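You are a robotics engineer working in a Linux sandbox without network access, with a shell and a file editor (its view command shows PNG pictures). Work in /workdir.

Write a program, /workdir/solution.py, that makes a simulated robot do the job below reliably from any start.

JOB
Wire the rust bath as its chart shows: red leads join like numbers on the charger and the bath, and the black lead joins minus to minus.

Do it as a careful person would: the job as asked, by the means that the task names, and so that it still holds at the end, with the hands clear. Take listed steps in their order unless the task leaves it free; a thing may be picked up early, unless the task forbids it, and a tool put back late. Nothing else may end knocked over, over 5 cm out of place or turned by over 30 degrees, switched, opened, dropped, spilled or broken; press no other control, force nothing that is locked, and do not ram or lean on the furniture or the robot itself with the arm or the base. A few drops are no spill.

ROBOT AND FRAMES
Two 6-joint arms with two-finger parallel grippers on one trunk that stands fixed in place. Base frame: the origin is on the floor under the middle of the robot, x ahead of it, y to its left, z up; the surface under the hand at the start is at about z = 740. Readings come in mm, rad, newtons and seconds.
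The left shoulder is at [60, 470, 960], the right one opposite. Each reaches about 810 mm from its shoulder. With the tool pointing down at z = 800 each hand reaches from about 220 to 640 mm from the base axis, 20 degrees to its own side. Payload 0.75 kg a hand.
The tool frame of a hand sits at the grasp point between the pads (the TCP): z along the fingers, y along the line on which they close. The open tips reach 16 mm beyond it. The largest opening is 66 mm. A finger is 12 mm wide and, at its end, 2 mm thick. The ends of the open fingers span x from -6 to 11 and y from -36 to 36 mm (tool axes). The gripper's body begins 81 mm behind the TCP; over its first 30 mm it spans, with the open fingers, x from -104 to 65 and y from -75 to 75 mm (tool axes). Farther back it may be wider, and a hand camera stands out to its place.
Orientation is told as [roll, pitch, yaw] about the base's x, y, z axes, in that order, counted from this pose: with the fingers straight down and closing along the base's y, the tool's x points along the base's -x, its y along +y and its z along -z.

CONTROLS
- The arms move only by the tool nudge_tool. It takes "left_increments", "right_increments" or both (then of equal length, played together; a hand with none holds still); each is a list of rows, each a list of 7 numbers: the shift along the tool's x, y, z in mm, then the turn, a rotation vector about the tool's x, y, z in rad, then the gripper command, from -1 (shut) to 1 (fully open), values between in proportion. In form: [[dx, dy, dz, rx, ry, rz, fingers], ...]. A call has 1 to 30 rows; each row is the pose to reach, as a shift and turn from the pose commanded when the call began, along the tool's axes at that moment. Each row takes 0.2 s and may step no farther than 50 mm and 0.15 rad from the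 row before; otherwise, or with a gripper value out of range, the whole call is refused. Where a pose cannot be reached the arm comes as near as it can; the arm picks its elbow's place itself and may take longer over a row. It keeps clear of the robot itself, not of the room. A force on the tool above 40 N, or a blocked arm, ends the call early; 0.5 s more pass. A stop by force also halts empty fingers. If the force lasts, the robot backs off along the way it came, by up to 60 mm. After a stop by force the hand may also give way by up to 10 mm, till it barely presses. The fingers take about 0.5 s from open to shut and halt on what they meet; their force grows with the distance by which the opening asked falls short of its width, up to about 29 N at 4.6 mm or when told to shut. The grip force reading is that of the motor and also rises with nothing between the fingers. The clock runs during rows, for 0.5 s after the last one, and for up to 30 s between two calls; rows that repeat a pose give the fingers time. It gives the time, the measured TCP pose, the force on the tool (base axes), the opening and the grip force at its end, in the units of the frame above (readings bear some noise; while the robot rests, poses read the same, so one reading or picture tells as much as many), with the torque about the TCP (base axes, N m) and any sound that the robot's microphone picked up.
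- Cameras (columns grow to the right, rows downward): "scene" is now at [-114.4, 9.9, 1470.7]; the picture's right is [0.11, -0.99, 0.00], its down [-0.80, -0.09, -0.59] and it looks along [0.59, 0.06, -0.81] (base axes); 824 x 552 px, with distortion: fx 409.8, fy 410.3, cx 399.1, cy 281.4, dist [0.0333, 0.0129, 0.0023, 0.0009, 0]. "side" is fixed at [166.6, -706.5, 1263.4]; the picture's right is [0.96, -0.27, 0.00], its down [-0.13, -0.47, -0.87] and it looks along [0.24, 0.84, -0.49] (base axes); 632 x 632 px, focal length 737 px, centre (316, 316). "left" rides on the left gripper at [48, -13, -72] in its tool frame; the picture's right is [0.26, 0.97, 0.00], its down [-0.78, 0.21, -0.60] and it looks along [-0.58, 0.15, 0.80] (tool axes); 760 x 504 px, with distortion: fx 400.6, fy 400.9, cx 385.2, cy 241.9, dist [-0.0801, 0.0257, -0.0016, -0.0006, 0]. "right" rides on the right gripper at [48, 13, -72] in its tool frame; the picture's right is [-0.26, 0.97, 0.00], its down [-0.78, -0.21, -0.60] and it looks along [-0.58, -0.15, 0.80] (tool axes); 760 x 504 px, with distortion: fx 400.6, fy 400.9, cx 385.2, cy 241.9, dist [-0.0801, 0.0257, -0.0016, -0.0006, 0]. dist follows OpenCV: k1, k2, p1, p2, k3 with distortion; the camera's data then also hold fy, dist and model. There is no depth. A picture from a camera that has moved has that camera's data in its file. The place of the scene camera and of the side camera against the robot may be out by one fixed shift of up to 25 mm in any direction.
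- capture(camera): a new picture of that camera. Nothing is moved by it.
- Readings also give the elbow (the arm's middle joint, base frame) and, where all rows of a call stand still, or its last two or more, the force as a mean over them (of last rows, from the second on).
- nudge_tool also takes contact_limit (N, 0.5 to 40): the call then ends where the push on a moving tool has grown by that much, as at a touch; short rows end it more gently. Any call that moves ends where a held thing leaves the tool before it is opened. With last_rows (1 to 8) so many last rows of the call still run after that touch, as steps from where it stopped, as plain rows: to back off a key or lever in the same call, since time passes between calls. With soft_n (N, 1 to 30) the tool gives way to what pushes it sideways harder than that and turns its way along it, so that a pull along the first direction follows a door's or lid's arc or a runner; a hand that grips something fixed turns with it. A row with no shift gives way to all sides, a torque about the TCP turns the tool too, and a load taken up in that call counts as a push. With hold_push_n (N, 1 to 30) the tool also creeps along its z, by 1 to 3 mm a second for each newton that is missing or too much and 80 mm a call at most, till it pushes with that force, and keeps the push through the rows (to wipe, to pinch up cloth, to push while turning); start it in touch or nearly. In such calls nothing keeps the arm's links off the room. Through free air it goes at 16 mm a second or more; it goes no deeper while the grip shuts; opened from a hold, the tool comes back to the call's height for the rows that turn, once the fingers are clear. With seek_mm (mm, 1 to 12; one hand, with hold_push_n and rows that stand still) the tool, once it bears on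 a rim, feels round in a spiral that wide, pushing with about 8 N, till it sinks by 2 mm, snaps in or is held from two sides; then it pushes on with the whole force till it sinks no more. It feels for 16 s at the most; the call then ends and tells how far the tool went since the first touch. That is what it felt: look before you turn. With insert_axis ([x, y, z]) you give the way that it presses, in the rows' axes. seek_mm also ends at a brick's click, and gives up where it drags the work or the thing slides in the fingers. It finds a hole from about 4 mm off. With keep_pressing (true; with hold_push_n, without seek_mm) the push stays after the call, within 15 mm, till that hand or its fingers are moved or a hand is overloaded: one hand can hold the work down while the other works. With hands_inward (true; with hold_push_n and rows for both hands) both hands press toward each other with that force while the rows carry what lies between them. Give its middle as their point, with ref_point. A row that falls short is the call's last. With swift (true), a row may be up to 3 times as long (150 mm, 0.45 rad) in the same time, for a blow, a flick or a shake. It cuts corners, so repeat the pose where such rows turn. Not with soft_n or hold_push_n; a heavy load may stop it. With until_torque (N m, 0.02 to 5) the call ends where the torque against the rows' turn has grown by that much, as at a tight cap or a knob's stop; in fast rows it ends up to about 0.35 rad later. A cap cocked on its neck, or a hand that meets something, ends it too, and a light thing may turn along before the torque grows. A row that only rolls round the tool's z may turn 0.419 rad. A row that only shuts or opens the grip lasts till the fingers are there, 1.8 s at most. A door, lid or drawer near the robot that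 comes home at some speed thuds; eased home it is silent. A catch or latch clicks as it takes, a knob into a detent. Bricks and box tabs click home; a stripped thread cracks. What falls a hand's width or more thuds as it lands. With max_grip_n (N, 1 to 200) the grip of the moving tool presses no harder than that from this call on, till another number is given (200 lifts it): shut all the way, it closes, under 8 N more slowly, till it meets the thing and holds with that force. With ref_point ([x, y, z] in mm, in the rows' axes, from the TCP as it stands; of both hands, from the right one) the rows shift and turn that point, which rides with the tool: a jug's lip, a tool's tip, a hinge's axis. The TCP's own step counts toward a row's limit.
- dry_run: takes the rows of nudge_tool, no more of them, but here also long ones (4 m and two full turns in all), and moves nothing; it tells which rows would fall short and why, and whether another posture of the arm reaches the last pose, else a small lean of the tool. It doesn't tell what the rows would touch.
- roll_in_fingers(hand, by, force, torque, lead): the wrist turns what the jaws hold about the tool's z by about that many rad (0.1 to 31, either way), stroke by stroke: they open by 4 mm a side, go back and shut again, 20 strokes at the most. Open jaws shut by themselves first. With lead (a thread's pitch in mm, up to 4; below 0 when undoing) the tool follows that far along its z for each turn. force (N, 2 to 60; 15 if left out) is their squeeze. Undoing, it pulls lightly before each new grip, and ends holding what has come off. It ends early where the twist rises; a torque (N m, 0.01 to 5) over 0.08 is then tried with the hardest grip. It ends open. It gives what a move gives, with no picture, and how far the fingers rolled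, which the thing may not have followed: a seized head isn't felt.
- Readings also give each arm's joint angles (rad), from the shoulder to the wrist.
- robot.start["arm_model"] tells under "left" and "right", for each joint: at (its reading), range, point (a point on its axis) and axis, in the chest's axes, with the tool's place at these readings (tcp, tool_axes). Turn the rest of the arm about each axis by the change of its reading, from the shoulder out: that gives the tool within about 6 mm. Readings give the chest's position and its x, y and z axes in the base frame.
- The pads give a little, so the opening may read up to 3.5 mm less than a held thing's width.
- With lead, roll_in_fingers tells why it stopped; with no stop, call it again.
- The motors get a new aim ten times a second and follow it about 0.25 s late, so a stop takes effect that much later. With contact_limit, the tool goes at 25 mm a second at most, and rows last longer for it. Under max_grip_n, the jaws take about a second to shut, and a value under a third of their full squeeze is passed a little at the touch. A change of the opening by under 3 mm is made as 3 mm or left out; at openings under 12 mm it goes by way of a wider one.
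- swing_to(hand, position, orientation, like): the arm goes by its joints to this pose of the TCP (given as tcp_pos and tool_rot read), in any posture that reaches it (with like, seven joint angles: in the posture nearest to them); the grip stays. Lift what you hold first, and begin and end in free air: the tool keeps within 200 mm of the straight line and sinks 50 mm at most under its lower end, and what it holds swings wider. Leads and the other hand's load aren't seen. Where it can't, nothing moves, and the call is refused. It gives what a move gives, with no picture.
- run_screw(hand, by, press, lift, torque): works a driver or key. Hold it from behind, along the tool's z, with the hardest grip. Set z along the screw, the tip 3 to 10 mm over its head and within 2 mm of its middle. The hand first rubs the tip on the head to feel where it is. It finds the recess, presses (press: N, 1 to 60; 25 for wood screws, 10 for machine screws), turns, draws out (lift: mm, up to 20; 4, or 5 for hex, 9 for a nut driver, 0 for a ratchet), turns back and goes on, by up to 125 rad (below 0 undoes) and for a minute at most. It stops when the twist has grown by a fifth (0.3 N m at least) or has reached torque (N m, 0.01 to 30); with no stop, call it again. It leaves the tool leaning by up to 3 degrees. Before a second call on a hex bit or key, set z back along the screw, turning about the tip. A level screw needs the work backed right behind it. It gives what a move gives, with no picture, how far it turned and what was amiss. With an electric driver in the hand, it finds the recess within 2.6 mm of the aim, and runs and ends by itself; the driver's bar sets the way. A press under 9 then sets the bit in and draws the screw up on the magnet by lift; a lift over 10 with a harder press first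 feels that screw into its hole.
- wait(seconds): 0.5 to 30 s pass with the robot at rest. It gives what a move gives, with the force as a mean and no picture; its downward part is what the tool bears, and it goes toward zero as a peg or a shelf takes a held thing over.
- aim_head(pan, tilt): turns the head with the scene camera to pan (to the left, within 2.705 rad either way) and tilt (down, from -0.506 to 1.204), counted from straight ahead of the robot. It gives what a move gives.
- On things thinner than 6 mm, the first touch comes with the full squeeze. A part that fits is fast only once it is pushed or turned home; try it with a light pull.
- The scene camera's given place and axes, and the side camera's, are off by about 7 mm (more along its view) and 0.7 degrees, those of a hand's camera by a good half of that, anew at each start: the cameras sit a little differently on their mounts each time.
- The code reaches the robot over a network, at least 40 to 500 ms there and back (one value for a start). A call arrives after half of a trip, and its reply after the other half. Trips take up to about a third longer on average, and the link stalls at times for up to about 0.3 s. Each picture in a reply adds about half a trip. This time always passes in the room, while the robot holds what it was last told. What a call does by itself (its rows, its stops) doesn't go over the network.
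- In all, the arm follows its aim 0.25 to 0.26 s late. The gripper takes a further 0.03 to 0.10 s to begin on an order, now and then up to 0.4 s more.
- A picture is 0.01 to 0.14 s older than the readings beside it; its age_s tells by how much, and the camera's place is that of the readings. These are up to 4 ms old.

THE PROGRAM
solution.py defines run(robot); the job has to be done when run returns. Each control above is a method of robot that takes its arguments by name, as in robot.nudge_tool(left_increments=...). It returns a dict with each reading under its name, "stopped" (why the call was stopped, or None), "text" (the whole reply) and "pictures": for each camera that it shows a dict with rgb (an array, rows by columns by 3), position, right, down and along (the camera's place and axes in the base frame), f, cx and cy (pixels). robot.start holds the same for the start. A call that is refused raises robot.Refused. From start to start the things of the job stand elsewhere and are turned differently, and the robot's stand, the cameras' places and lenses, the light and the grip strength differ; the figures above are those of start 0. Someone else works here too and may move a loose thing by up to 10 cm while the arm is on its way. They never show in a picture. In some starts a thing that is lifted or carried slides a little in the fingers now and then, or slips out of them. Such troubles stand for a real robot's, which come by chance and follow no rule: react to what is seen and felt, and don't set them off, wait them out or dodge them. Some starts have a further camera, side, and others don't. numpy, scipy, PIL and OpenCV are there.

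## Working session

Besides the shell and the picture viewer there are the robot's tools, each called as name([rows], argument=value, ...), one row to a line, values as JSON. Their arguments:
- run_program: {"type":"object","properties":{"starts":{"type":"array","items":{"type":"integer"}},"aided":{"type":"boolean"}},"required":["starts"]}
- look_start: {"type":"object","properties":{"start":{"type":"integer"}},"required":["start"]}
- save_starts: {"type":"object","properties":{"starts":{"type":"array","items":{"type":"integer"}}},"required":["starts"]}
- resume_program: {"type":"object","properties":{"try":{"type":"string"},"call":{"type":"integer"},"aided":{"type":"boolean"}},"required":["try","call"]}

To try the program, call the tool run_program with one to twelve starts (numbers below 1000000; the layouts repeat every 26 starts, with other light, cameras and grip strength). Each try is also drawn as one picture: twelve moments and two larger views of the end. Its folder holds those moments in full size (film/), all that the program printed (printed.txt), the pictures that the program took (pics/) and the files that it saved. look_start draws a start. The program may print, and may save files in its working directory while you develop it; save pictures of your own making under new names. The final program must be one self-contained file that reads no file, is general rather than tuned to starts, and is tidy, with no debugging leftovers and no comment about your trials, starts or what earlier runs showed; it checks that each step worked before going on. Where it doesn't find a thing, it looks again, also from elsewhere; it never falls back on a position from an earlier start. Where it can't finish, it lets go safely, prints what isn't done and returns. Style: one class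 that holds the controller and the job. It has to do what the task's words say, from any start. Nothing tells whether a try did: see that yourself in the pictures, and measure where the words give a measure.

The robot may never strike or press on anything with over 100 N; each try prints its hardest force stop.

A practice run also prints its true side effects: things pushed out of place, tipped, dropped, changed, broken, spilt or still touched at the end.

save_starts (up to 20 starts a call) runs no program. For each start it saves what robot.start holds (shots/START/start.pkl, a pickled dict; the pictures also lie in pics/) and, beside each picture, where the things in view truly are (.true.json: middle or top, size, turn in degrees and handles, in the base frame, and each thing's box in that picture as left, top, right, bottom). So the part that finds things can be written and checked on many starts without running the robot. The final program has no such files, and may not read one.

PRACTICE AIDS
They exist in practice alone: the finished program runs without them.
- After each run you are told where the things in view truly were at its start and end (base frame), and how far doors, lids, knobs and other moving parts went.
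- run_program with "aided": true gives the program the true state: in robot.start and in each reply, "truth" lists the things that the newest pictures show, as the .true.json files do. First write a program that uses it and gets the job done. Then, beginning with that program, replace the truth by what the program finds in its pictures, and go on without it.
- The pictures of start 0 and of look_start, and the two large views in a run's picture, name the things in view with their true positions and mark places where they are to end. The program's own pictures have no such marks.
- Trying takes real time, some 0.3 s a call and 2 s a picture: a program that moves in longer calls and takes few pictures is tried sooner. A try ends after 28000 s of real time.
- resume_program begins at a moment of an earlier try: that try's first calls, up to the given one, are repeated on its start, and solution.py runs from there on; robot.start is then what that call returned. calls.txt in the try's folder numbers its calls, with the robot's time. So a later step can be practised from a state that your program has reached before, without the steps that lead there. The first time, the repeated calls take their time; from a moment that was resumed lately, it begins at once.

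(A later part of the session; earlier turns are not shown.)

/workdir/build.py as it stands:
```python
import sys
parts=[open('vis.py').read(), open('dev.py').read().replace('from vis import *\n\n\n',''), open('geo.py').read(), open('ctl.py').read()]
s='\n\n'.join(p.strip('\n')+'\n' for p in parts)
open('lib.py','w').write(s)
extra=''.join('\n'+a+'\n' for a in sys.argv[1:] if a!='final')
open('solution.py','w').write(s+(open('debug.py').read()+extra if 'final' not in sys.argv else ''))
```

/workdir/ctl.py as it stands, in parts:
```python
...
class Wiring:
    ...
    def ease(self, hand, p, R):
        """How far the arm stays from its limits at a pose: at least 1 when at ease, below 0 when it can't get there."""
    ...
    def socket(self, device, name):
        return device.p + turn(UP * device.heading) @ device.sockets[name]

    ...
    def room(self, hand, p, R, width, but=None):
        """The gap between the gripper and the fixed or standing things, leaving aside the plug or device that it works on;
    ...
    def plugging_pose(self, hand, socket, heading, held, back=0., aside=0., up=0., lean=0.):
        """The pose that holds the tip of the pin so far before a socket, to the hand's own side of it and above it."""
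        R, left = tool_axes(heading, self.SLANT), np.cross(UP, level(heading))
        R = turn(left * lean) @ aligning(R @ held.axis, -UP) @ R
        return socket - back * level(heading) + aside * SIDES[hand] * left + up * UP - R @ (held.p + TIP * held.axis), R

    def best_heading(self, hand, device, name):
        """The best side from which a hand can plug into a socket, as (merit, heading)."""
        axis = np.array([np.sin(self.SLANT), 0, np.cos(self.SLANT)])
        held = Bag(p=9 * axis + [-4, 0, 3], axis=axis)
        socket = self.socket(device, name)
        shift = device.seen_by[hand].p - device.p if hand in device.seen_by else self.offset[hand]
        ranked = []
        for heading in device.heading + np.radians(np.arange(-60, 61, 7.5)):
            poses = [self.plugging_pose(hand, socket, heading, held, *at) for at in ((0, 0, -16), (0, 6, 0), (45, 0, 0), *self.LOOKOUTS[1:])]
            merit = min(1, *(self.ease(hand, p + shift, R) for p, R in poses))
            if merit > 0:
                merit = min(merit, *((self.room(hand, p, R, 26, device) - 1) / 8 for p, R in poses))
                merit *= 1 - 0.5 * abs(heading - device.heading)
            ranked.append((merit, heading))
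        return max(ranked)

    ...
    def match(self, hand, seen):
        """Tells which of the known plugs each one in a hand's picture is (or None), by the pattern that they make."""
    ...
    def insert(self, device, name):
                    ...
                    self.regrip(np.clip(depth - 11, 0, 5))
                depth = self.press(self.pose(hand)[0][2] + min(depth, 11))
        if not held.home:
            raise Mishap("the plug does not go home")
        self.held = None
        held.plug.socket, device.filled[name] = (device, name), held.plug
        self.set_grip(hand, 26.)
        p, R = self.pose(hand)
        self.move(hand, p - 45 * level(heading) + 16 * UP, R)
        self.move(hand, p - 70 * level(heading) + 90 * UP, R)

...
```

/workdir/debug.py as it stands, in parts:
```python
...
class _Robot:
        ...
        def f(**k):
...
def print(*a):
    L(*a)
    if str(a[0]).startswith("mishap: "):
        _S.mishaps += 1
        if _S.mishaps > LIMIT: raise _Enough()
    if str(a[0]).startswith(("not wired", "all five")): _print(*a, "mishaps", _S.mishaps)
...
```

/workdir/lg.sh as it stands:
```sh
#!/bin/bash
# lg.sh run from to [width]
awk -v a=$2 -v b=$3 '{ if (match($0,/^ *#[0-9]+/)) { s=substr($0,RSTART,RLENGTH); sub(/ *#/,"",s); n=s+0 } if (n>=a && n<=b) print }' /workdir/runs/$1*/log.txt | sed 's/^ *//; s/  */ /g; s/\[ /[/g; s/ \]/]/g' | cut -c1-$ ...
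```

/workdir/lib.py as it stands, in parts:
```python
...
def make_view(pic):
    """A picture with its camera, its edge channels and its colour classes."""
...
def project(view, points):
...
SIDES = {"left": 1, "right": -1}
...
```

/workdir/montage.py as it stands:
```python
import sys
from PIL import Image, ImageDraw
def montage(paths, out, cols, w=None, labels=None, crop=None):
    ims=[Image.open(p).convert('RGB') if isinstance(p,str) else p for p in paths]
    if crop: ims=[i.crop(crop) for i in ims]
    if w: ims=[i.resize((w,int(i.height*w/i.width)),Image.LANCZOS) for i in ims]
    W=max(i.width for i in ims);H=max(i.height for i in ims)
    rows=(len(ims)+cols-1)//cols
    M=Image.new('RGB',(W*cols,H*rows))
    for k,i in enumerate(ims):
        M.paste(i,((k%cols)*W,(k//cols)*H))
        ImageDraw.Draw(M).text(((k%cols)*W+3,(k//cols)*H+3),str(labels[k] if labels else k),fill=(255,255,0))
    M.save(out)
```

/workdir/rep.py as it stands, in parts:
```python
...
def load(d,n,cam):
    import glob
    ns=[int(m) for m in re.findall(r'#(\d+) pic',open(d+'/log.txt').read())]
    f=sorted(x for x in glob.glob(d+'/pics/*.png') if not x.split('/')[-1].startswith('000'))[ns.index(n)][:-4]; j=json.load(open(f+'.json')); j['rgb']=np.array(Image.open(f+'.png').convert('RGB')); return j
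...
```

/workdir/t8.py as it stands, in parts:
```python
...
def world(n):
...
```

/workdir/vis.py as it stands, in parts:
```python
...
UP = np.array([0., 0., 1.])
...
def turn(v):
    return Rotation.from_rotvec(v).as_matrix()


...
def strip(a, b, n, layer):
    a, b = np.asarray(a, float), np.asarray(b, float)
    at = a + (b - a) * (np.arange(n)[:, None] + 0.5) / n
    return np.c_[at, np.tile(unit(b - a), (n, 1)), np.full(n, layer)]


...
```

View /workdir/v/a.png

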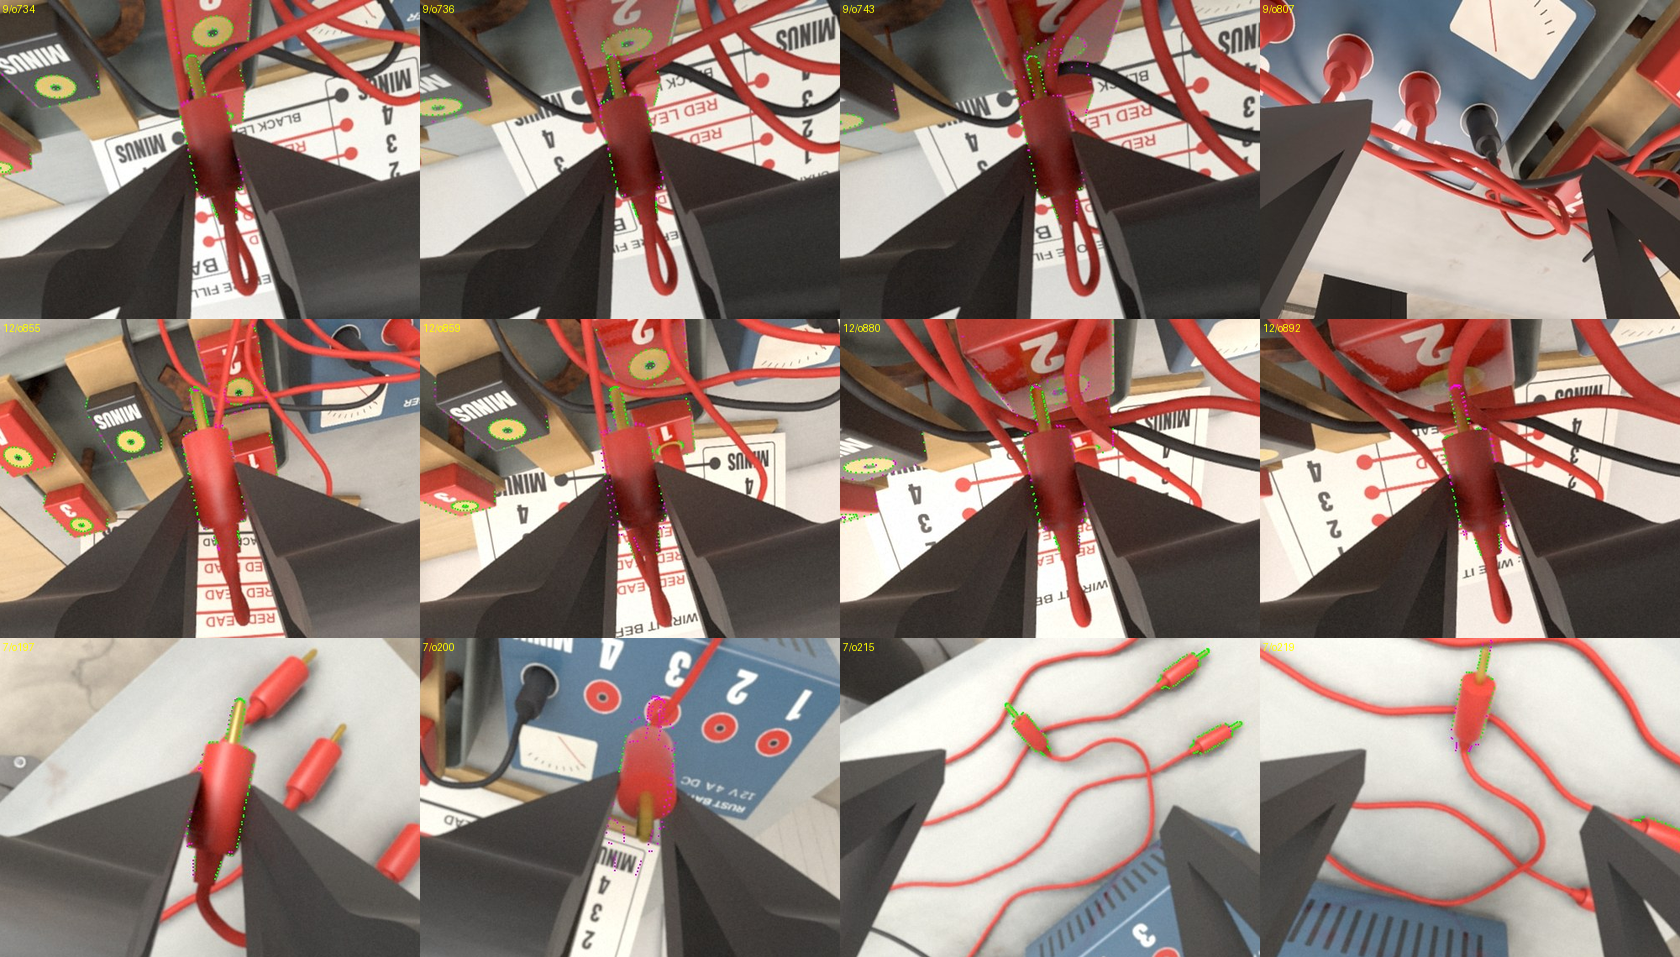

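```bash
cd /workdir && cat > t12.py <<'E'
from t8 import *
import sys
def bh(w,h,dev,name):
    m,hd=w.best_heading(h,dev,name); return '%s%2d@%3d'%(h[0],max(m,-.1)*9.9,np.degrees(hd-dev.heading))
for n in range(int(sys.argv[1]),26,2):
    w=world(n); c,b=w.devices; P=w.plugs; w.plugs=[]
    o='%2d b(%3d,%4d,%3d) c(%3d,%4d)'%(n,*b.p[:2],np.degrees(b.heading),*(turn(-UP*b.heading)@(c.p-b.p))[:2])
    for cf,bf,name in ((1,[], '1'),(1,['2'],'1'),(0,['2'],'1'),(1,['2','1','minus','4'],'3'),(1,['2','1'],'minus')):
        c.filled={k:P[0] for k in c.sockets} if cf else {}; b.filled={k:P[0] for k in bf}
        o+=' | '+' '.join(bh(w,h,b,name) for h in (SIDES if name=='1' else ['right']))
    print(o,flush=True)
E
(python3 t12.py 0 > a0.txt & python3 t12.py 1 > a1.txt; wait; sort -n a0.txt a1.txt); ./lg.sh 030_start7 91 112 150 | grep -v "^plugs\|^held False\|c\[" | cut -c1-130; grep "dev charger" runs/030_start7/log.txt | awk 'length($0)>0' | grep -n "" | sed -n '1p;6,12p' | cut -c1-100
```

```text
 0 b(516, -92,  0) c( -1, 260) | l 7@-22 r 8@ 14 | l 1@-59 r 3@ 59 | l 3@-59 r 3@ 59 | r 8@ -7 | r 9@  0
 1 b(556,  21, -2) c(-12, 255) | l 9@  0 r 0@ 45 | l 8@  7 r 0@ 45 | l 8@  7 r 0@ 45 | r 4@ 59 | r 8@ 14
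 2 b(552,-193,  1) c( 34, 251) | l 0@-45 r 9@  0 | l 0@-45 r 8@ -7 | l 0@-45 r 8@ -7 | r 8@ -7 | r 9@  0
 3 b(545, -32,  0) c(-21, 248) | l 9@ -7 r 0@ 37 | l 4@  7 r 0@ 37 | l 4@-59 r 0@ 37 | r 8@ -7 | r 9@  0
 4 b(554, -30,  0) c( 35, 245) | l 9@ -7 r 0@ 37 | l 4@-59 r 0@ 37 | l 4@-59 r 0@ 37 | r 8@ -7 | r 9@  0
 5 b(545, -82,  0) c(-19, 255) | l 5@-22 r 5@ 22 | l 2@-52 r 2@ 52 | l 2@-52 r 2@ 52 | r 8@ -7 | r 9@  0
 6 b(566,-122, -2) c(-22, 242) | l 0@-37 r 6@ 22 | l 0@-37 r 2@ 52 | l 0@-37 r 2@ 52 | r 8@ -7 | r 9@  0
 7 b(575, -21,  0) c(-28, 247) | l 8@-14 r 0@ 37 | l 3@-52 r 0@ 37 | l 3@-52 r 0@ 37 | r 8@ -7 | r 9@  0
 8 b(550, -91,  1) c(-18, 257) | l 4@-29 r 5@ 22 | l 2@-52 r 2@ 52 | l 2@-52 r 2@ 52 | r 8@ -7 | r 9@  0
 9 b(566, -74, -1) c(-42, 244) | l 3@-22 r 1@ 37 | l 1@-45 r 1@ 37 | l 1@-45 r 1@ 37 | r 8@ -7 | r 9@  0
10 b(495,-132,  0) c( -9, 241) | l 5@-29 r 9@  0 | l 2@-37 r 8@ -7 | l 2@-59 r 8@ -7 | r 8@ -7 | r 9@  0
11 b(555, -63,  3) c( -6, 241) | l 7@-22 r 2@ 29 | l 0@-52 r 1@ 37 | l 3@-59 r 1@ 37 | r 8@ -7 | r 9@  0
12 b(531,-118,  1) c(-23, 241) | l 3@-29 r 9@  7 | l 2@-37 r 4@ 59 | l 2@-37 r 4@ 59 | r 8@ -7 | r 9@  0
13 b(501, -84,  0) c(  0, 257) | l 8@-14 r 8@ 14 | l 2@-59 r 2@ 59 | l 2@-59 r 2@ 59 | r 8@ -7 | r 9@  0
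14 b(514, -34, -4) c(-44, 243) | l 9@  0 r 2@ 37 | l 8@  7 r 2@ 37 | l 8@  7 r 2@ 37 | r 8@ -7 | r 9@  0
15 b(530, -70,  2) c(-30, 250) | l 8@-14 r 6@ 22 | l 3@-59 r 2@ 52 | l 3@-59 r 2@ 52 | r 8@ -7 | r 9@  0
16 b(563,  18,  0) c(-29, 239) | l 9@  0 r 0@ 45 | l 8@  7 r 0@ 45 | l 8@  7 r 0@ 45 | r 4@ 59 | r 8@ 14
17 b(619, -25,  1) c(-29, 249) | l 2@-29 r 0@ 37 | l 1@-37 r 0@ 37 | l 1@-37 r 0@ 37 | r 3@ 45 | r 8@ 14
18 b(560, -95,  5) c(  0, 259) | l 3@-29 r 5@ 14 | l 2@-37 r 2@ 52 | l 2@-37 r 2@ 52 | r 8@ -7 | r 9@  0
19 b(498, -74, -3) c(-14, 252) | l 9@ -7 r 7@ 22 | l 4@-59 r 1@ 59 | l 4@-59 r 1@ 59 | r 8@ -7 | r 9@  0
20 b(551,  28, -3) c(  7, 249) | l 9@  0 r 0@ 45 | l 8@  7 r 0@ 45 | l 8@  7 r 0@ 45 | r 4@ 59 | r 7@ 22
21 b(507,  20,  4) c(  0, 250) | l 9@  0 r 0@ 45 | l 8@  7 r 0@ 45 | l 8@  7 r 0@ 45 | r 8@ -7 | r 9@  0
22 b(541,-134,  0) c(  6, 252) | l 0@-37 r 9@  7 | l 0@-37 r 4@ 59 | l 0@-37 r 4@ 59 | r 8@ -7 | r 9@  0
23 b(571, -87,  6) c( 17, 261) | l 3@-29 r 3@ 22 | l 2@-37 r 1@ 45 | l 2@-37 r 1@ 45 | r 8@ -7 | r 9@  0
24 b(500,-132,  0) c( -7, 246) | l 5@-29 r 9@  0 | l 2@-37 r 8@ -7 | l 2@-59 r 8@ -7 | r 8@ -7 | r 9@  0
25 b(590,  14, -1) c(-45, 249) | l 9@ -7 r 0@ 45 | l 4@-52 r 0@ 45 | l 4@-52 r 0@ 45 | r 4@ 52 | r 6@ 22
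#91 pic scene 
dev charger [554.7 215.7 819.7] [-0.1 0.1 0.] d [0.1 0.1 -0.1] score 0.77 [24, 24, 24, 24, 11]
dev bath [585.4 -31.6 846.4] [-0.1 -0.1 0.] d [-0.4 0.2 0.3] score 0.87 [28, 30, 28, 30, 29]
= stands cminus:0.73 loose ['plugR[471. -153.]', 'plugR[318. -182.]', 'plugR[348. -199.]', 'plugK[385. -202.]', 'plugR[307. 346.]'
advance charger 4
choose_plug charger 4
= plugR[500. 374.]
take left plugR[500. 374.] True
#92 t142 l 15 m[469.4 390.5 905.] -> [467.8 391.5 914.7] F [-5. 0. -0.] w 65.7 
#93 t144 l 3 m[498.8 384.8 845.] -> [498.4 386.1 845.2] F [-5. 1. 0.] w 65.7 
spot left plugR[500. 374.]
#94 pic left true [493.0, 388.0, 748.0] tilt 91 yaw 111.0
= ([492.7 388.8 745.6],[0.1 1. 0.])
#97 pic left true [493.0, 388.0, 748.0] tilt 91 yaw 111.0
#99 pic left true [493.0, 388.0, 748.0] tilt 91 yaw 111.0
lower left [493.2 382.2 753.8] R[-96. 0. 0.] 6
= 2.63
#106 t157 l 3 -> [491.1 382.6 755.9] F [-9. 1. 15.] w 13.7 {'max_grip_n': 200.0} 
#107 t158 l 4 m[489.6 367.7 840.9] -> [480.1 369.3 811.9] F [0. -1. -8.] w 13.7 
#108 pic left true [480.0, 374.0, 805.0] tilt 111 yaw 87.0
held True 0.58 0.41 [0.5 0.3 10.2] slant 107.0
mount [(array([0.3, -0.3, 3.6]), np.float64(0.94)), (array([0., 0., 0.]), 0.0)] offset [array([-6.6, 11.9, -0.]), array([-1.1, 14.
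trim
#109 t161 l 7 m[375.2 282. 822.7] -> [388.6 288.5 843.5] F [2. 5. -4.] w 13.7 
#112 t165 l 3 -> [375.6 301.1 779.7] F [-1. -1. 5.] w 14.4 {'max_grip_n': 5.0} 
lower left [377.3 301.9 752.7] R[-96. 0. 39.] 11
1:   dev charger [554.6 215.6 819.8] [-0.   0.1  5.2] d [ 34.6 165.6  -0.2] score 0.76 [24, 24, 24, 
6:   dev charger [554.7 215.7 819.7] [-0.1  0.1  0. ] d [ 0.1  0.1 -0.1] score 0.77 [24, 24, 24, 24,
7:   dev charger [546.3 210.3 819.4] [0.  0.1 6.3] d [-8.3 -5.4 -0.2] score 0.76 [24, 24, 25, 24, 11
8:   dev charger [544.4 208.2 819.2] [-0.   0.1  1.7] d [-2.  -2.1 -0.2] score 0.77 [24, 24, 25, 24,
9:   dev charger [544.6 208.2 819. ] [-0.   0.1  0. ] d [ 0.2  0.  -0.2] score 0.77 [24, 24, 25, 24,
10:   dev charger [544.8 208.3 818.8] [-0.   0.1  0. ] d [ 0.2  0.  -0.2] score 0.77 [24, 24, 25, 24
11:   dev charger [545.  208.3 818.6] [-0.   0.1 -0. ] d [ 0.2  0.1 -0.2] score 0.77 [24, 24, 25, 24
12:   dev charger [545.2 208.3 818.4] [-0.   0.1 -0. ] d [ 0.2  0.  -0.2] score 0.77 [24, 24, 25, 24
```

```bash
cd /workdir && ls shots/7/pics; python3 - <<'E'
from montage import *
import cv2,pickle
from lib import *
from t8 import world
ims=[]
for n in (7,15,20,25):
    st=pickle.load(open(f'shots/{n}/start.pkl','rb')); v=make_view(st['pictures']['scene']); w=world(n)
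    c=project(v,w.devices[0].p-[60,-20,70]).astype(int); rgb=v.rgb
    ims.append(cv2.resize(rgb[c[1]-55:c[1]+45,max(c[0]-90,0):max(c[0]-90,0)+190],None,fx=4,fy=4,interpolation=cv2.INTER_CUBIC))
a=np.vstack([np.hstack(ims[:2]),np.hstack(ims[2:])])[...,::-1]
b=np.vstack([cv2.resize(cv2.imread('runs/030_start7/o%03d.jpg'%k),(603,400)) for k in (94,215)])
cv2.imwrite('v/a.png',np.hstack([a,b]))
E
```

```text
000_left.json
000_left.png
000_left.true.json
000_right.json
000_right.png
000_right.true.json
000_scene.json
000_scene.png
000_scene.true.json
000_side.json
000_side.png
000_side.true.json
```

View /workdir/v/a.png

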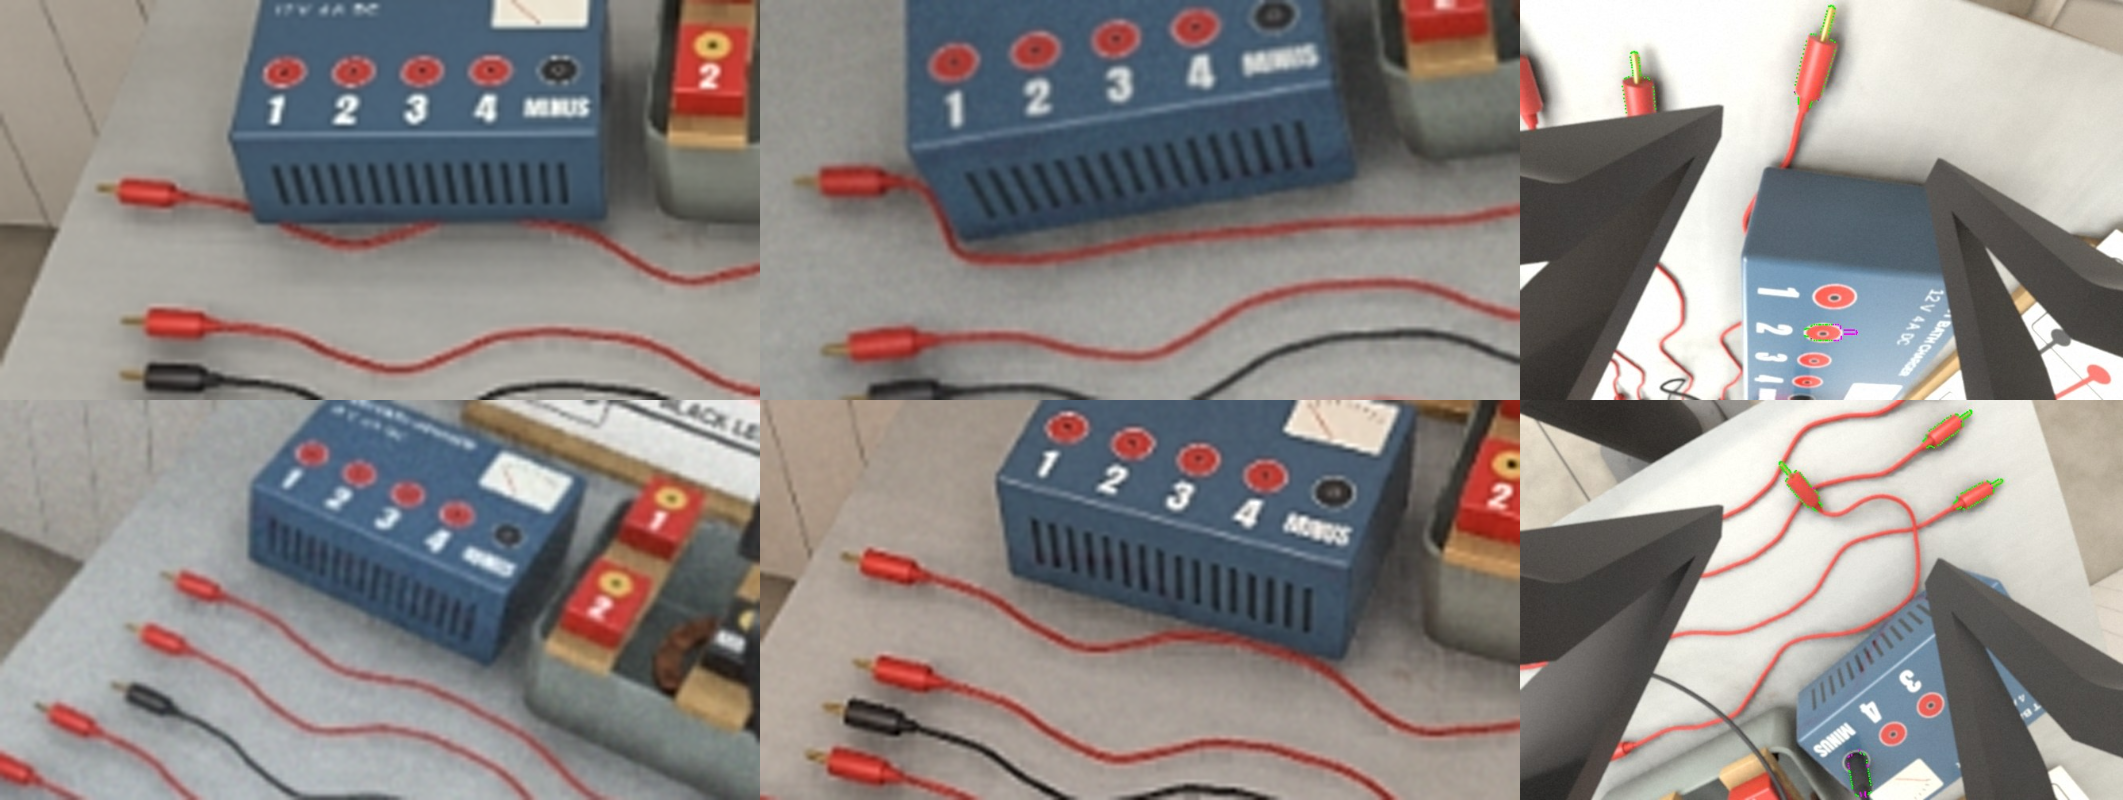

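```bash
cd /workdir && cat > sc.py <<'E'
import sys,glob,pickle,cv2
from lib import *
# sc.py run_start:n,n ... -> v/a.png ; crops of the scene at state dumps
ims=[]; K=float(sys.argv[1]); cols=int(sys.argv[2])
for a in sys.argv[3:]:
    r,ns=a.split(':'); d=glob.glob('runs/'+r.replace('_','_start'))[0]
    for n in (ns.split(',') if ns else [f[-8:-4] for f in sorted(glob.glob(d+'/s0*.pkl')+glob.glob(d+'/s1*.pkl'))]):
        s=pickle.load(open(d+'/s%04d.pkl'%int(n),'rb')); rgb=cv2.imdecode(s['pic']['rgb'],1)
        v=make_view(dict(s['pic'],rgb=rgb)); c=project(v,(s['devices'][0][0]+s['devices'][1][0])/2-[50,0,20]).astype(int)+100
        im=cv2.resize(np.pad(rgb,((100,100),(100,100),(0,0)))[c[1]-65:c[1]+125,c[0]-160:c[0]+160],None,fx=K,fy=K,interpolation=cv2.INTER_CUBIC)
        cv2.putText(im,'%s #%d'%(r,int(n)),(4,14),0,.5,(255,255,0),1); ims.append(im)
while len(ims)%cols: ims.append(0*ims[0])
cv2.imwrite('v/a.png',np.vstack([np.hstack(ims[i:i+cols]) for i in range(0,len(ims),cols)])[...,::-1])
E
python3 sc.py 2 3 030_9:532,615,803 030_12:711,807,918
```

```text
(no output)
```

View /workdir/v/a.png

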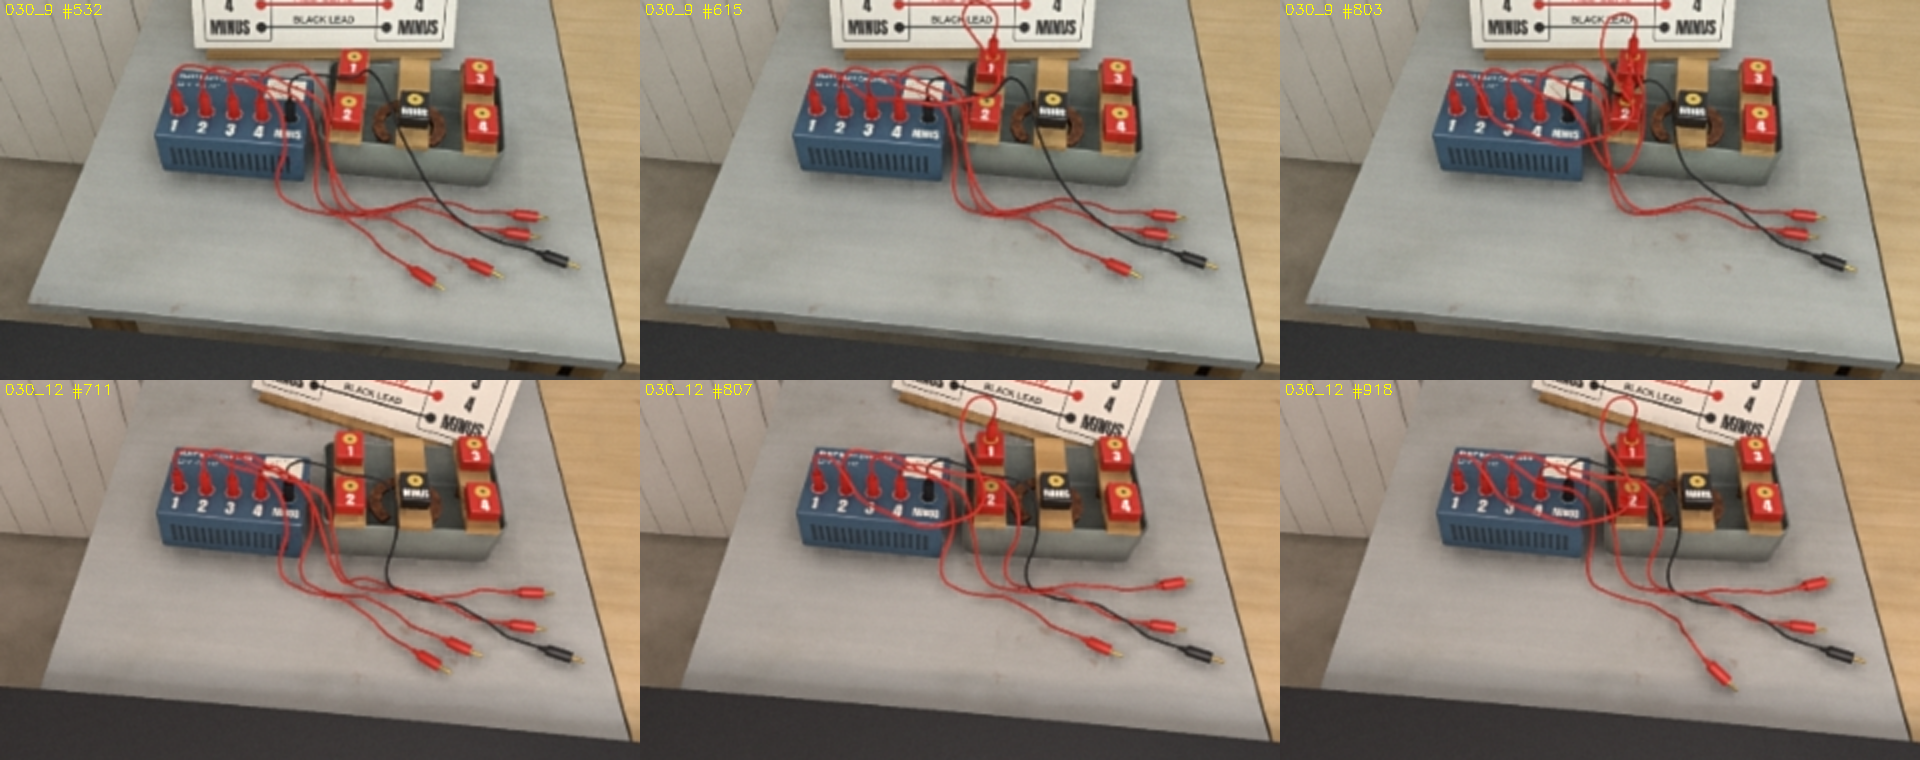

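```bash
cd /workdir && sed -i 's/(0, 6, 0), (45, 0, 0), \*self/(0, 6, 0), (28, 0, 0), *self/; s/p - 45 \* level(heading) + 16 \* UP/p - 28 * level(heading) + 16 * UP/' ctl.py && python3 build.py && sed -i "s/for cf,bf,name in .*/for cf,bf,name in ((1,[], '1'),(1,['2'],'1'),(1,['2','1','minus','4'],'3'),(1,[],'2')):/; s/if name=='1' else/if name in '12' else/" t12.py && (python3 t12.py 0 > a0.txt & python3 t12.py 1 > a1.txt; wait; sort -n a0.txt a1.txt)
cat > pr2.py <<'E'
import sys,glob,re
for d in sorted(glob.glob('runs/'+sys.argv[1]+'*')):
    o=None; held=''
    for l in open(d+'/log.txt'):
        t=l.strip()
        m=re.match(r'held \w+ ([\d.]+) ([\d.]+) \[(.*?)\] slant ([\d.-]+)',t)
        if m: p=m.group(3).split(); held='(%s,%s)%d'%(p[0],p[2],float(m.group(4)))
        if t.startswith('insert'): name=t[7]+t.split()[-1][0]
        if t.startswith('press'): top=float(t.split()[1]); o='%s %s %s'%(d[5:].replace('start',''),name,held); last=None; continue
        if o:
            m=re.match(r'#(\d+) .* F(\d+) -> \[(.*?)\] F \[(.*?)\]',t)
            if m:
                if m.group(2)!=last: o+=' F%s:'%m.group(2); last=m.group(2)
                o+=' %.0f'%(top-float(m.group(3).split()[-1]))+('*' if 'snap' in t else '')
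            elif not t.startswith('#'): print(o); o=None
E
python3 pr2.py 030 | awk '{n=split($0,a," "); if (length($0)>int('${1:-0}')) print}' | cut -c1-150
```

```text
 0 b(516, -92,  0) c( -1, 260) | l 7@-22 r 8@ 14 | l 1@-59 r 3@ 59 | r 8@ -7 | l 9@  0 r 9@  0
 1 b(556,  21, -2) c(-12, 255) | l 9@  0 r 0@ 45 | l 8@  7 r 0@ 45 | r 4@ 59 | l 9@  0 r 0@ 45
 2 b(552,-193,  1) c( 34, 251) | l 0@-45 r 9@  0 | l 0@-45 r 8@ -7 | r 8@ -7 | l 1@-45 r 9@  0
 3 b(545, -32,  0) c(-21, 248) | l 9@ -7 r 0@ 37 | l 4@  7 r 0@ 37 | r 8@ -7 | l 9@  0 r 7@ 22
 4 b(554, -30,  0) c( 35, 245) | l 9@ -7 r 0@ 37 | l 4@-59 r 0@ 37 | r 8@ -7 | l 9@  0 r 7@ 29
 5 b(545, -82,  0) c(-19, 255) | l 5@-22 r 5@ 22 | l 3@-52 r 3@ 52 | r 8@ -7 | l 9@  0 r 9@  0
 6 b(566,-122, -2) c(-22, 242) | l 0@-37 r 6@ 22 | l 0@-37 r 3@ 52 | r 8@ -7 | l 7@-22 r 9@  0
 7 b(575, -21,  0) c(-28, 247) | l 8@-14 r 0@ 37 | l 4@-52 r 0@ 37 | r 8@ -7 | l 9@  0 r 4@ 29
 8 b(550, -91,  1) c(-18, 257) | l 4@-29 r 5@ 22 | l 2@-52 r 3@ 52 | r 8@ -7 | l 9@ -7 r 9@  0
 9 b(566, -74, -1) c(-42, 244) | l 3@-29 r 1@ 37 | l 2@-45 r 1@ 37 | r 8@ -7 | l 9@  0 r 8@ 14
10 b(495,-132,  0) c( -9, 241) | l 5@-29 r 9@  0 | l 3@-37 r 8@ -7 | r 8@ -7 | l 9@ -7 r 9@  0
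11 b(555, -63,  3) c( -6, 241) | l 7@-22 r 2@ 29 | l 1@-37 r 2@ 37 | r 8@ -7 | l 9@  0 r 9@  7
12 b(531,-118,  1) c(-23, 241) | l 3@-37 r 9@  7 | l 3@-37 r 4@ 59 | r 8@ -7 | l 8@-14 r 9@  0
13 b(501, -84,  0) c(  0, 257) | l 8@-14 r 8@ 14 | l 3@-59 r 3@ 59 | r 8@ -7 | l 9@  0 r 9@  0
14 b(514, -34, -4) c(-44, 243) | l 9@  0 r 2@ 45 | l 8@  7 r 2@ 45 | r 8@ -7 | l 9@  0 r 7@ 22
15 b(530, -70,  2) c(-30, 250) | l 8@-14 r 6@ 22 | l 3@-59 r 3@ 52 | r 8@ -7 | l 9@  0 r 9@  0
16 b(563,  18,  0) c(-29, 239) | l 9@  0 r 0@ 45 | l 8@  7 r 0@ 45 | r 4@ 59 | l 9@  0 r 1@ 45
17 b(619, -25,  1) c(-29, 249) | l 2@-29 r 0@ 37 | l 2@-37 r 0@ 37 | r 3@ 45 | l 9@  0 r 1@ 37
18 b(560, -95,  5) c(  0, 259) | l 3@-37 r 5@ 22 | l 3@-37 r 3@ 45 | r 8@ -7 | l 8@-14 r 9@  0
19 b(498, -74, -3) c(-14, 252) | l 9@ -7 r 7@ 22 | l 4@-59 r 2@ 59 | r 8@ -7 | l 9@  0 r 9@  0
20 b(551,  28, -3) c(  7, 249) | l 9@  0 r 0@ 45 | l 8@  7 r 0@ 45 | r 4@ 59 | l 9@  0 r 0@ 52
21 b(507,  20,  4) c(  0, 250) | l 9@  0 r 0@ 45 | l 8@  7 r 0@ 45 | r 8@ -7 | l 9@  0 r 6@ 29
22 b(541,-134,  0) c(  6, 252) | l 0@-37 r 9@  7 | l 0@-37 r 4@ 59 | r 8@ -7 | l 7@-22 r 9@  0
23 b(571, -87,  6) c( 17, 261) | l 3@-37 r 3@ 22 | l 3@-37 r 2@ 37 | r 8@ -7 | l 8@-14 r 9@  0
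24 b(500,-132,  0) c( -7, 246) | l 5@-29 r 9@  0 | l 3@-37 r 8@ -7 | r 8@ -7 | l 9@ -7 r 9@  0
25 b(590,  14, -1) c(-45, 249) | l 9@ -7 r 0@ 45 | l 4@-52 r 0@ 45 | r 4@ 52 | l 9@  0 r 0@ 45
030_0 cm (3.4,11.7)50 F5: 5 7 9 11 F7: 12 F10: 13 F12: 16* 16
030_0 c4 (4.7,13.9)52 F5: 0 F7: 0 F10: 0
030_0 c4 (4.7,13.8)52 F5: 7 10 11 F7: 12 F10: 14* 15
030_0 c3 (3.5,19.9)61 F5: 5 9 9 F7: 10 F10: 12 12 F12: 15 15* 16
030_0 c2 (0.5,20.1)54 F5: 6 9 10 F7: 11 F10: 12 F12: 12 F15: 16* 16
030_1 cm (1.1,15.6)49 F5: 0 F7: 0 F10: 9 13 16* 16
030_1 c4 (5.,12.)54 F5: 5 7 9 11 12 F7: 13 F10: 16* 16
030_12 cm (4.1,16.6)49 F5: 5 F7: 10 10 F10: 11 F12: 11 F15: 12 F17: 12 F20: 15* 16
030_12 c4 (3.9,13.1)50 F5: 0 F7: 0 F10: 0
030_12 c4 (3.9,12.8)57 F5: -1 F7: 3 5 7 8 F10: 9 F12: 9 F15: 9 F17: 12* 13
030_12 c3 (1.8,11.4)50 F5: 5 7 10 12 12 F7: 15* 16
030_12 c2 (3.,12.1)51 F5: 0 F7: 0 F10: 0
030_12 c2 (3.1,11.5)51 F5: 1 F7: 6 10 12 13 F10: 15* 16
030_12 c1 (6.6,16.6)59 F5: 0 F7: 0 F10: 0
030_12 c1 (6.5,16.5)60 F5: 4 7 9 11 11 F7: 12 F10: 16* 16
030_12 b1 (2.3,15.)49 F5: 4 5 F7: 6 F10: 9 10 F12: 10 F15: 11 F17: 11 F20: 11 F22: 11 F25: 12
030_12 b1 (2.3,15.)49 F5: 11 F7: 11 F10: 12 F12: 11 F15: 12 F17: 12 F20: 13 F22: 14 F25: 17* 18
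030_12 b2 (3.1,18.2)55 F5: 0 F7: 0 F10: 0
030_20 cm (0.4,11.5)49 F5: 6 9 11 10 F7: 11 F10: 12 F12: 13 F15: 13 F17: 17* 17
030_20 c4 (4.,17.9)50 F5: 3 5 6 F7: 9 10 F10: 11 F12: 12 F15: 11 F17: 12 F20: 12 F22: 13 F25: 13
030_20 c4 (4.,17.9)50 F5: 11 F7: 11 F10: 12 F12: 12 F15: 13 F17: 13 F20: 14 F22: 14* 16
030_3 cm (5.5,13.8)55 F5: 4 F7: 7 9 10 9 F10: 10 F12: 10 F15: 11 10 F17: 11 F20: 11 F22: 12 F25: 15* 18
030_3 c4 (0.4,11.3)57 F5: 4 6 F7: 9 11 11 F10: 12 F12: 15* 16
030_3 c3 (3.3,19.4)55 F5: 4 7 8 10 9 F7: 10 F10: 11 F12: 12 F15: 13 F17: 15* 16
030_3 c2 (7.4,15.3)56 F5: 4 F7: 7 9 11 10 F10: 11 F12: 11 F15: 12 F17: 11 F20: 12 F22: 12 F25: 14 15
030_3 c2 (7.4,15.3)56 F5: 11 F7: 11 F10: 11* 11
030_3 c1 (0.9,11.6)56 F5: 3 5 F7: 7 10 11 F10: 12 F12: 11 F15: 12 F17: 12 F20: 14 13 F22: 14 15* 16
030_6 cm (2.2,12.)55 F5: 1 F7: 1 F10: 1
030_6 cm (1.4,14.1)55 F5: -1 F7: -1 F10: -1
030_6 cm (2.5,11.3)55 F5: 1 F7: 1 F10: 1
030_6 cm (2.3,11.7)57 F5: 6 11 11 F7: 13 14 F10: 17* 16
030_6 c4 (1.7,12.3)55 F5: 3 5 7 11 10 F7: 12 11 F10: 15 15* 16
030_6 c3 (1.3,12.3)55 F5: 1 F7: 8 9 11 10 F10: 13 12 F12: 17* 16
030_6 c2 (0.4,11.9)54 F5: 2 F7: 8 11 13 12 F10: 14 14 F12: 16* 16
030_6 c1 (2.5,15.5)52 F5: 5 8 9 12 11 F7: 13 14* 15
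030_7 cm (-0.2,13.4)55 F5: 6 F7: 7 F10: 9 9 F12: 10 F15: 10 F17: 10 F20: 11 F22: 11 F25: 11
030_7 cm (-0.2,13.4)55 F5: 10 F7: 11 F10: 11 F12: 11 F15: 11 F17: 12 F20: 12 F22: 13 F25: 14* 16
030_9 cm (1.1,10.6)59 F5: 4 5 F7: 8 10 10 F10: 11 F12: 11 F15: 12 F17: 16* 16
030_9 c4 (4.2,12.5)54 F5: 8 10 10 F7: 11 F10: 11 F12: 12 F15: 15* 16
030_9 c3 (4.1,16.)51 F5: 8 10 10 F7: 11 F10: 12 F12: 13 F15: 16* 16
030_9 c2 (0.9,12.4)54 F5: 8 10 11 F7: 11 F10: 12 F12: 12 F15: 15* 16
030_9 c1 (0.7,12.)54 F5: 9 11 12 F7: 14 16* 16
030_9 b1 (3.2,18.)53 F5: 1 F7: 2 F10: 10 13 16* 17
030_9 b2 (3.4,17.6)54 F5: 5 8 9 F7: 11 10 F10: 12 11 F12: 12 11 F15: 13 F17: 12 F20: 13 13 F22: 15 16 F25: 20 21 23 22
030_9 b2 (3.4,17.6)54 F5: 10 F7: 11 F10: 10 F12: 11 F15: 10 F17: 12 F20: 11 F22: 12 F25: 11
030_9 b2 (3.4,17.6)54 F5: 10 F7: 11 F10: 10 F12: 11 F15: 10 F17: 12 F20: 18
```

```bash
cd /workdir && cat x0.py xb.sh; cat > t13.py <<'E'
from t8 import *
w=world(5); c,b=w.devices; P=w.plugs; w.plugs=[]; c.filled={k:P[0] for k in c.sockets}; b.filled={'2':P[0]}
axis = np.array([np.sin(w.SLANT), 0, np.cos(w.SLANT)]); held = Bag(p=9 * axis + [-4, 0, 3], axis=axis); s=w.socket(b,'1')
for hand,hs in (('right',range(-15,61,7)),('left',range(15,-61,-7))):
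  for h in hs:
    poses=[w.plugging_pose(hand,s,np.radians(h),held,*at) for at in ((0,0,-16),(0,6,0),(28,0,0),*w.LOOKOUTS[1:])]
    print(hand,h,[int(w.room(hand,p,R,26,b)) for p,R in poses],[round(w.ease(hand,p,R),1).item() for p,R in poses])
E
python3 t13.py
```

```text
np.set_printoptions(precision=1, suppress=True, linewidth=250)
class X(Wiring):
    def __init__(s, robot):
        s.robot=robot; s.last=robot.start
        s.shoulder={h: np.array([60,470.*SIDES[h],960]) for h in SIDES}
        s.h=h=min(SIDES,key=lambda h:robot.start[h+'_grip_width'])
        s.grip={k: 0. if k==h else 66. for k in SIDES}; s.lag={k: np.zeros(6) for k in SIDES}
        a=np.radians(50); s.held=Bag(hand=h,p=np.array([1.,0,10]),axis=np.array([np.sin(a),0,np.cos(a)]),plug=Bag())
        s.p0,s.R0=s.pose(h)
    def show(s,tag):
        p,R=s.pose(s.h); r=s.last
        print(tag,(p-s.p0).round(1),'rot',np.degrees(turn_of(R@s.R0.T)).round(1),'F',np.round(r[s.h+'_force']),'T',np.round(r[s.h+'_wrist_torque'],2),'SNAP'*('snap' in r['text']),(r['stopped'] or '')[:50])
        return 'snap' in r['text']
    def truth(s):
        T=s.robot.capture(camera=s.h)['truth']; p=s.pose(s.h)[0]
        t=min([t for t in T if 'plug' in t['name']],key=lambda t:np.linalg.norm(t['centre']-p)); print('  true',t['centre'],t['tilt'],t['yaw'])
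    def raw(s,rows,**k):
        s.last=s.robot.nudge_tool(**{s.h+'_increments':[[*map(float,r),-1.] for r in rows]},**k)
    def down(s): return list(map(float,s.pose(s.h)[1].T@-UP))
#!/bin/bash
cd /workdir; (cat lib.py x0.py $1; shift; for a in "$@"; do echo "$a"; done) > solution.py
right -15 [11, 17, 3, 35, 20] [-1.4, -1.4, -1.3, -1.4, -1.3]
right -8 [11, 8, 13, 40, 24] [-1.2, -1.2, -1.1, -1.2, -1.1]
right -1 [0, 6, 22, 38, 24] [-1.1, -1.0, 0.2, -1.1, 0.2]
right 6 [-3, 6, 15, 37, 20] [0.2, 0.2, 0.6, 0.1, 0.6]
right 13 [-2, 7, 5, 37, 17] [0.5, 0.5, 1.0, 0.4, 0.9]
right 20 [0, 9, 0, 38, 17] [0.7, 0.8, 1.3, 0.6, 1.2]
right 27 [1, 14, 1, 40, 18] [0.9, 1.0, 0.8, 0.7, 0.9]
right 34 [2, 15, 10, 44, 22] [0.6, 0.7, 0.4, 0.8, 0.6]
right 41 [10, 21, 20, 48, 29] [0.5, 0.6, 0.2, 0.8, 0.4]
right 48 [11, 27, 27, 53, 37] [0.6, 0.8, 0.4, 0.7, 0.6]
right 55 [11, 27, 27, 40, 40] [0.9, 0.9, 0.8, 0.6, 1.0]
left 15 [11, 18, 2, 35, 19] [-1.4, -1.3, -1.3, -1.4, -1.2]
left 8 [11, 9, 12, 39, 25] [-1.2, -1.1, -1.1, -1.2, -1.0]
left 1 [0, 6, 22, 38, 24] [-1.0, -0.0, 0.3, -1.0, 0.3]
left -6 [-3, 6, 16, 37, 20] [0.3, 0.3, 0.7, 0.2, 0.7]
left -13 [-2, 7, 6, 37, 17] [0.6, 0.6, 1.1, 0.5, 1.0]
left -20 [-1, 8, 0, 37, 17] [0.8, 0.9, 1.3, 0.7, 1.3]
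left -27 [1, 14, 0, 40, 18] [0.9, 1.0, 0.8, 0.8, 0.9]
left -34 [1, 15, 9, 43, 22] [0.6, 0.7, 0.4, 0.9, 0.5]
left -41 [10, 21, 19, 48, 29] [0.4, 0.6, 0.2, 0.9, 0.4]
left -48 [11, 24, 18, 53, 31] [0.6, 0.7, 0.3, 0.8, 0.6]
left -55 [11, 24, 18, 40, 31] [0.9, 1.0, 0.7, 0.6, 1.0]
```

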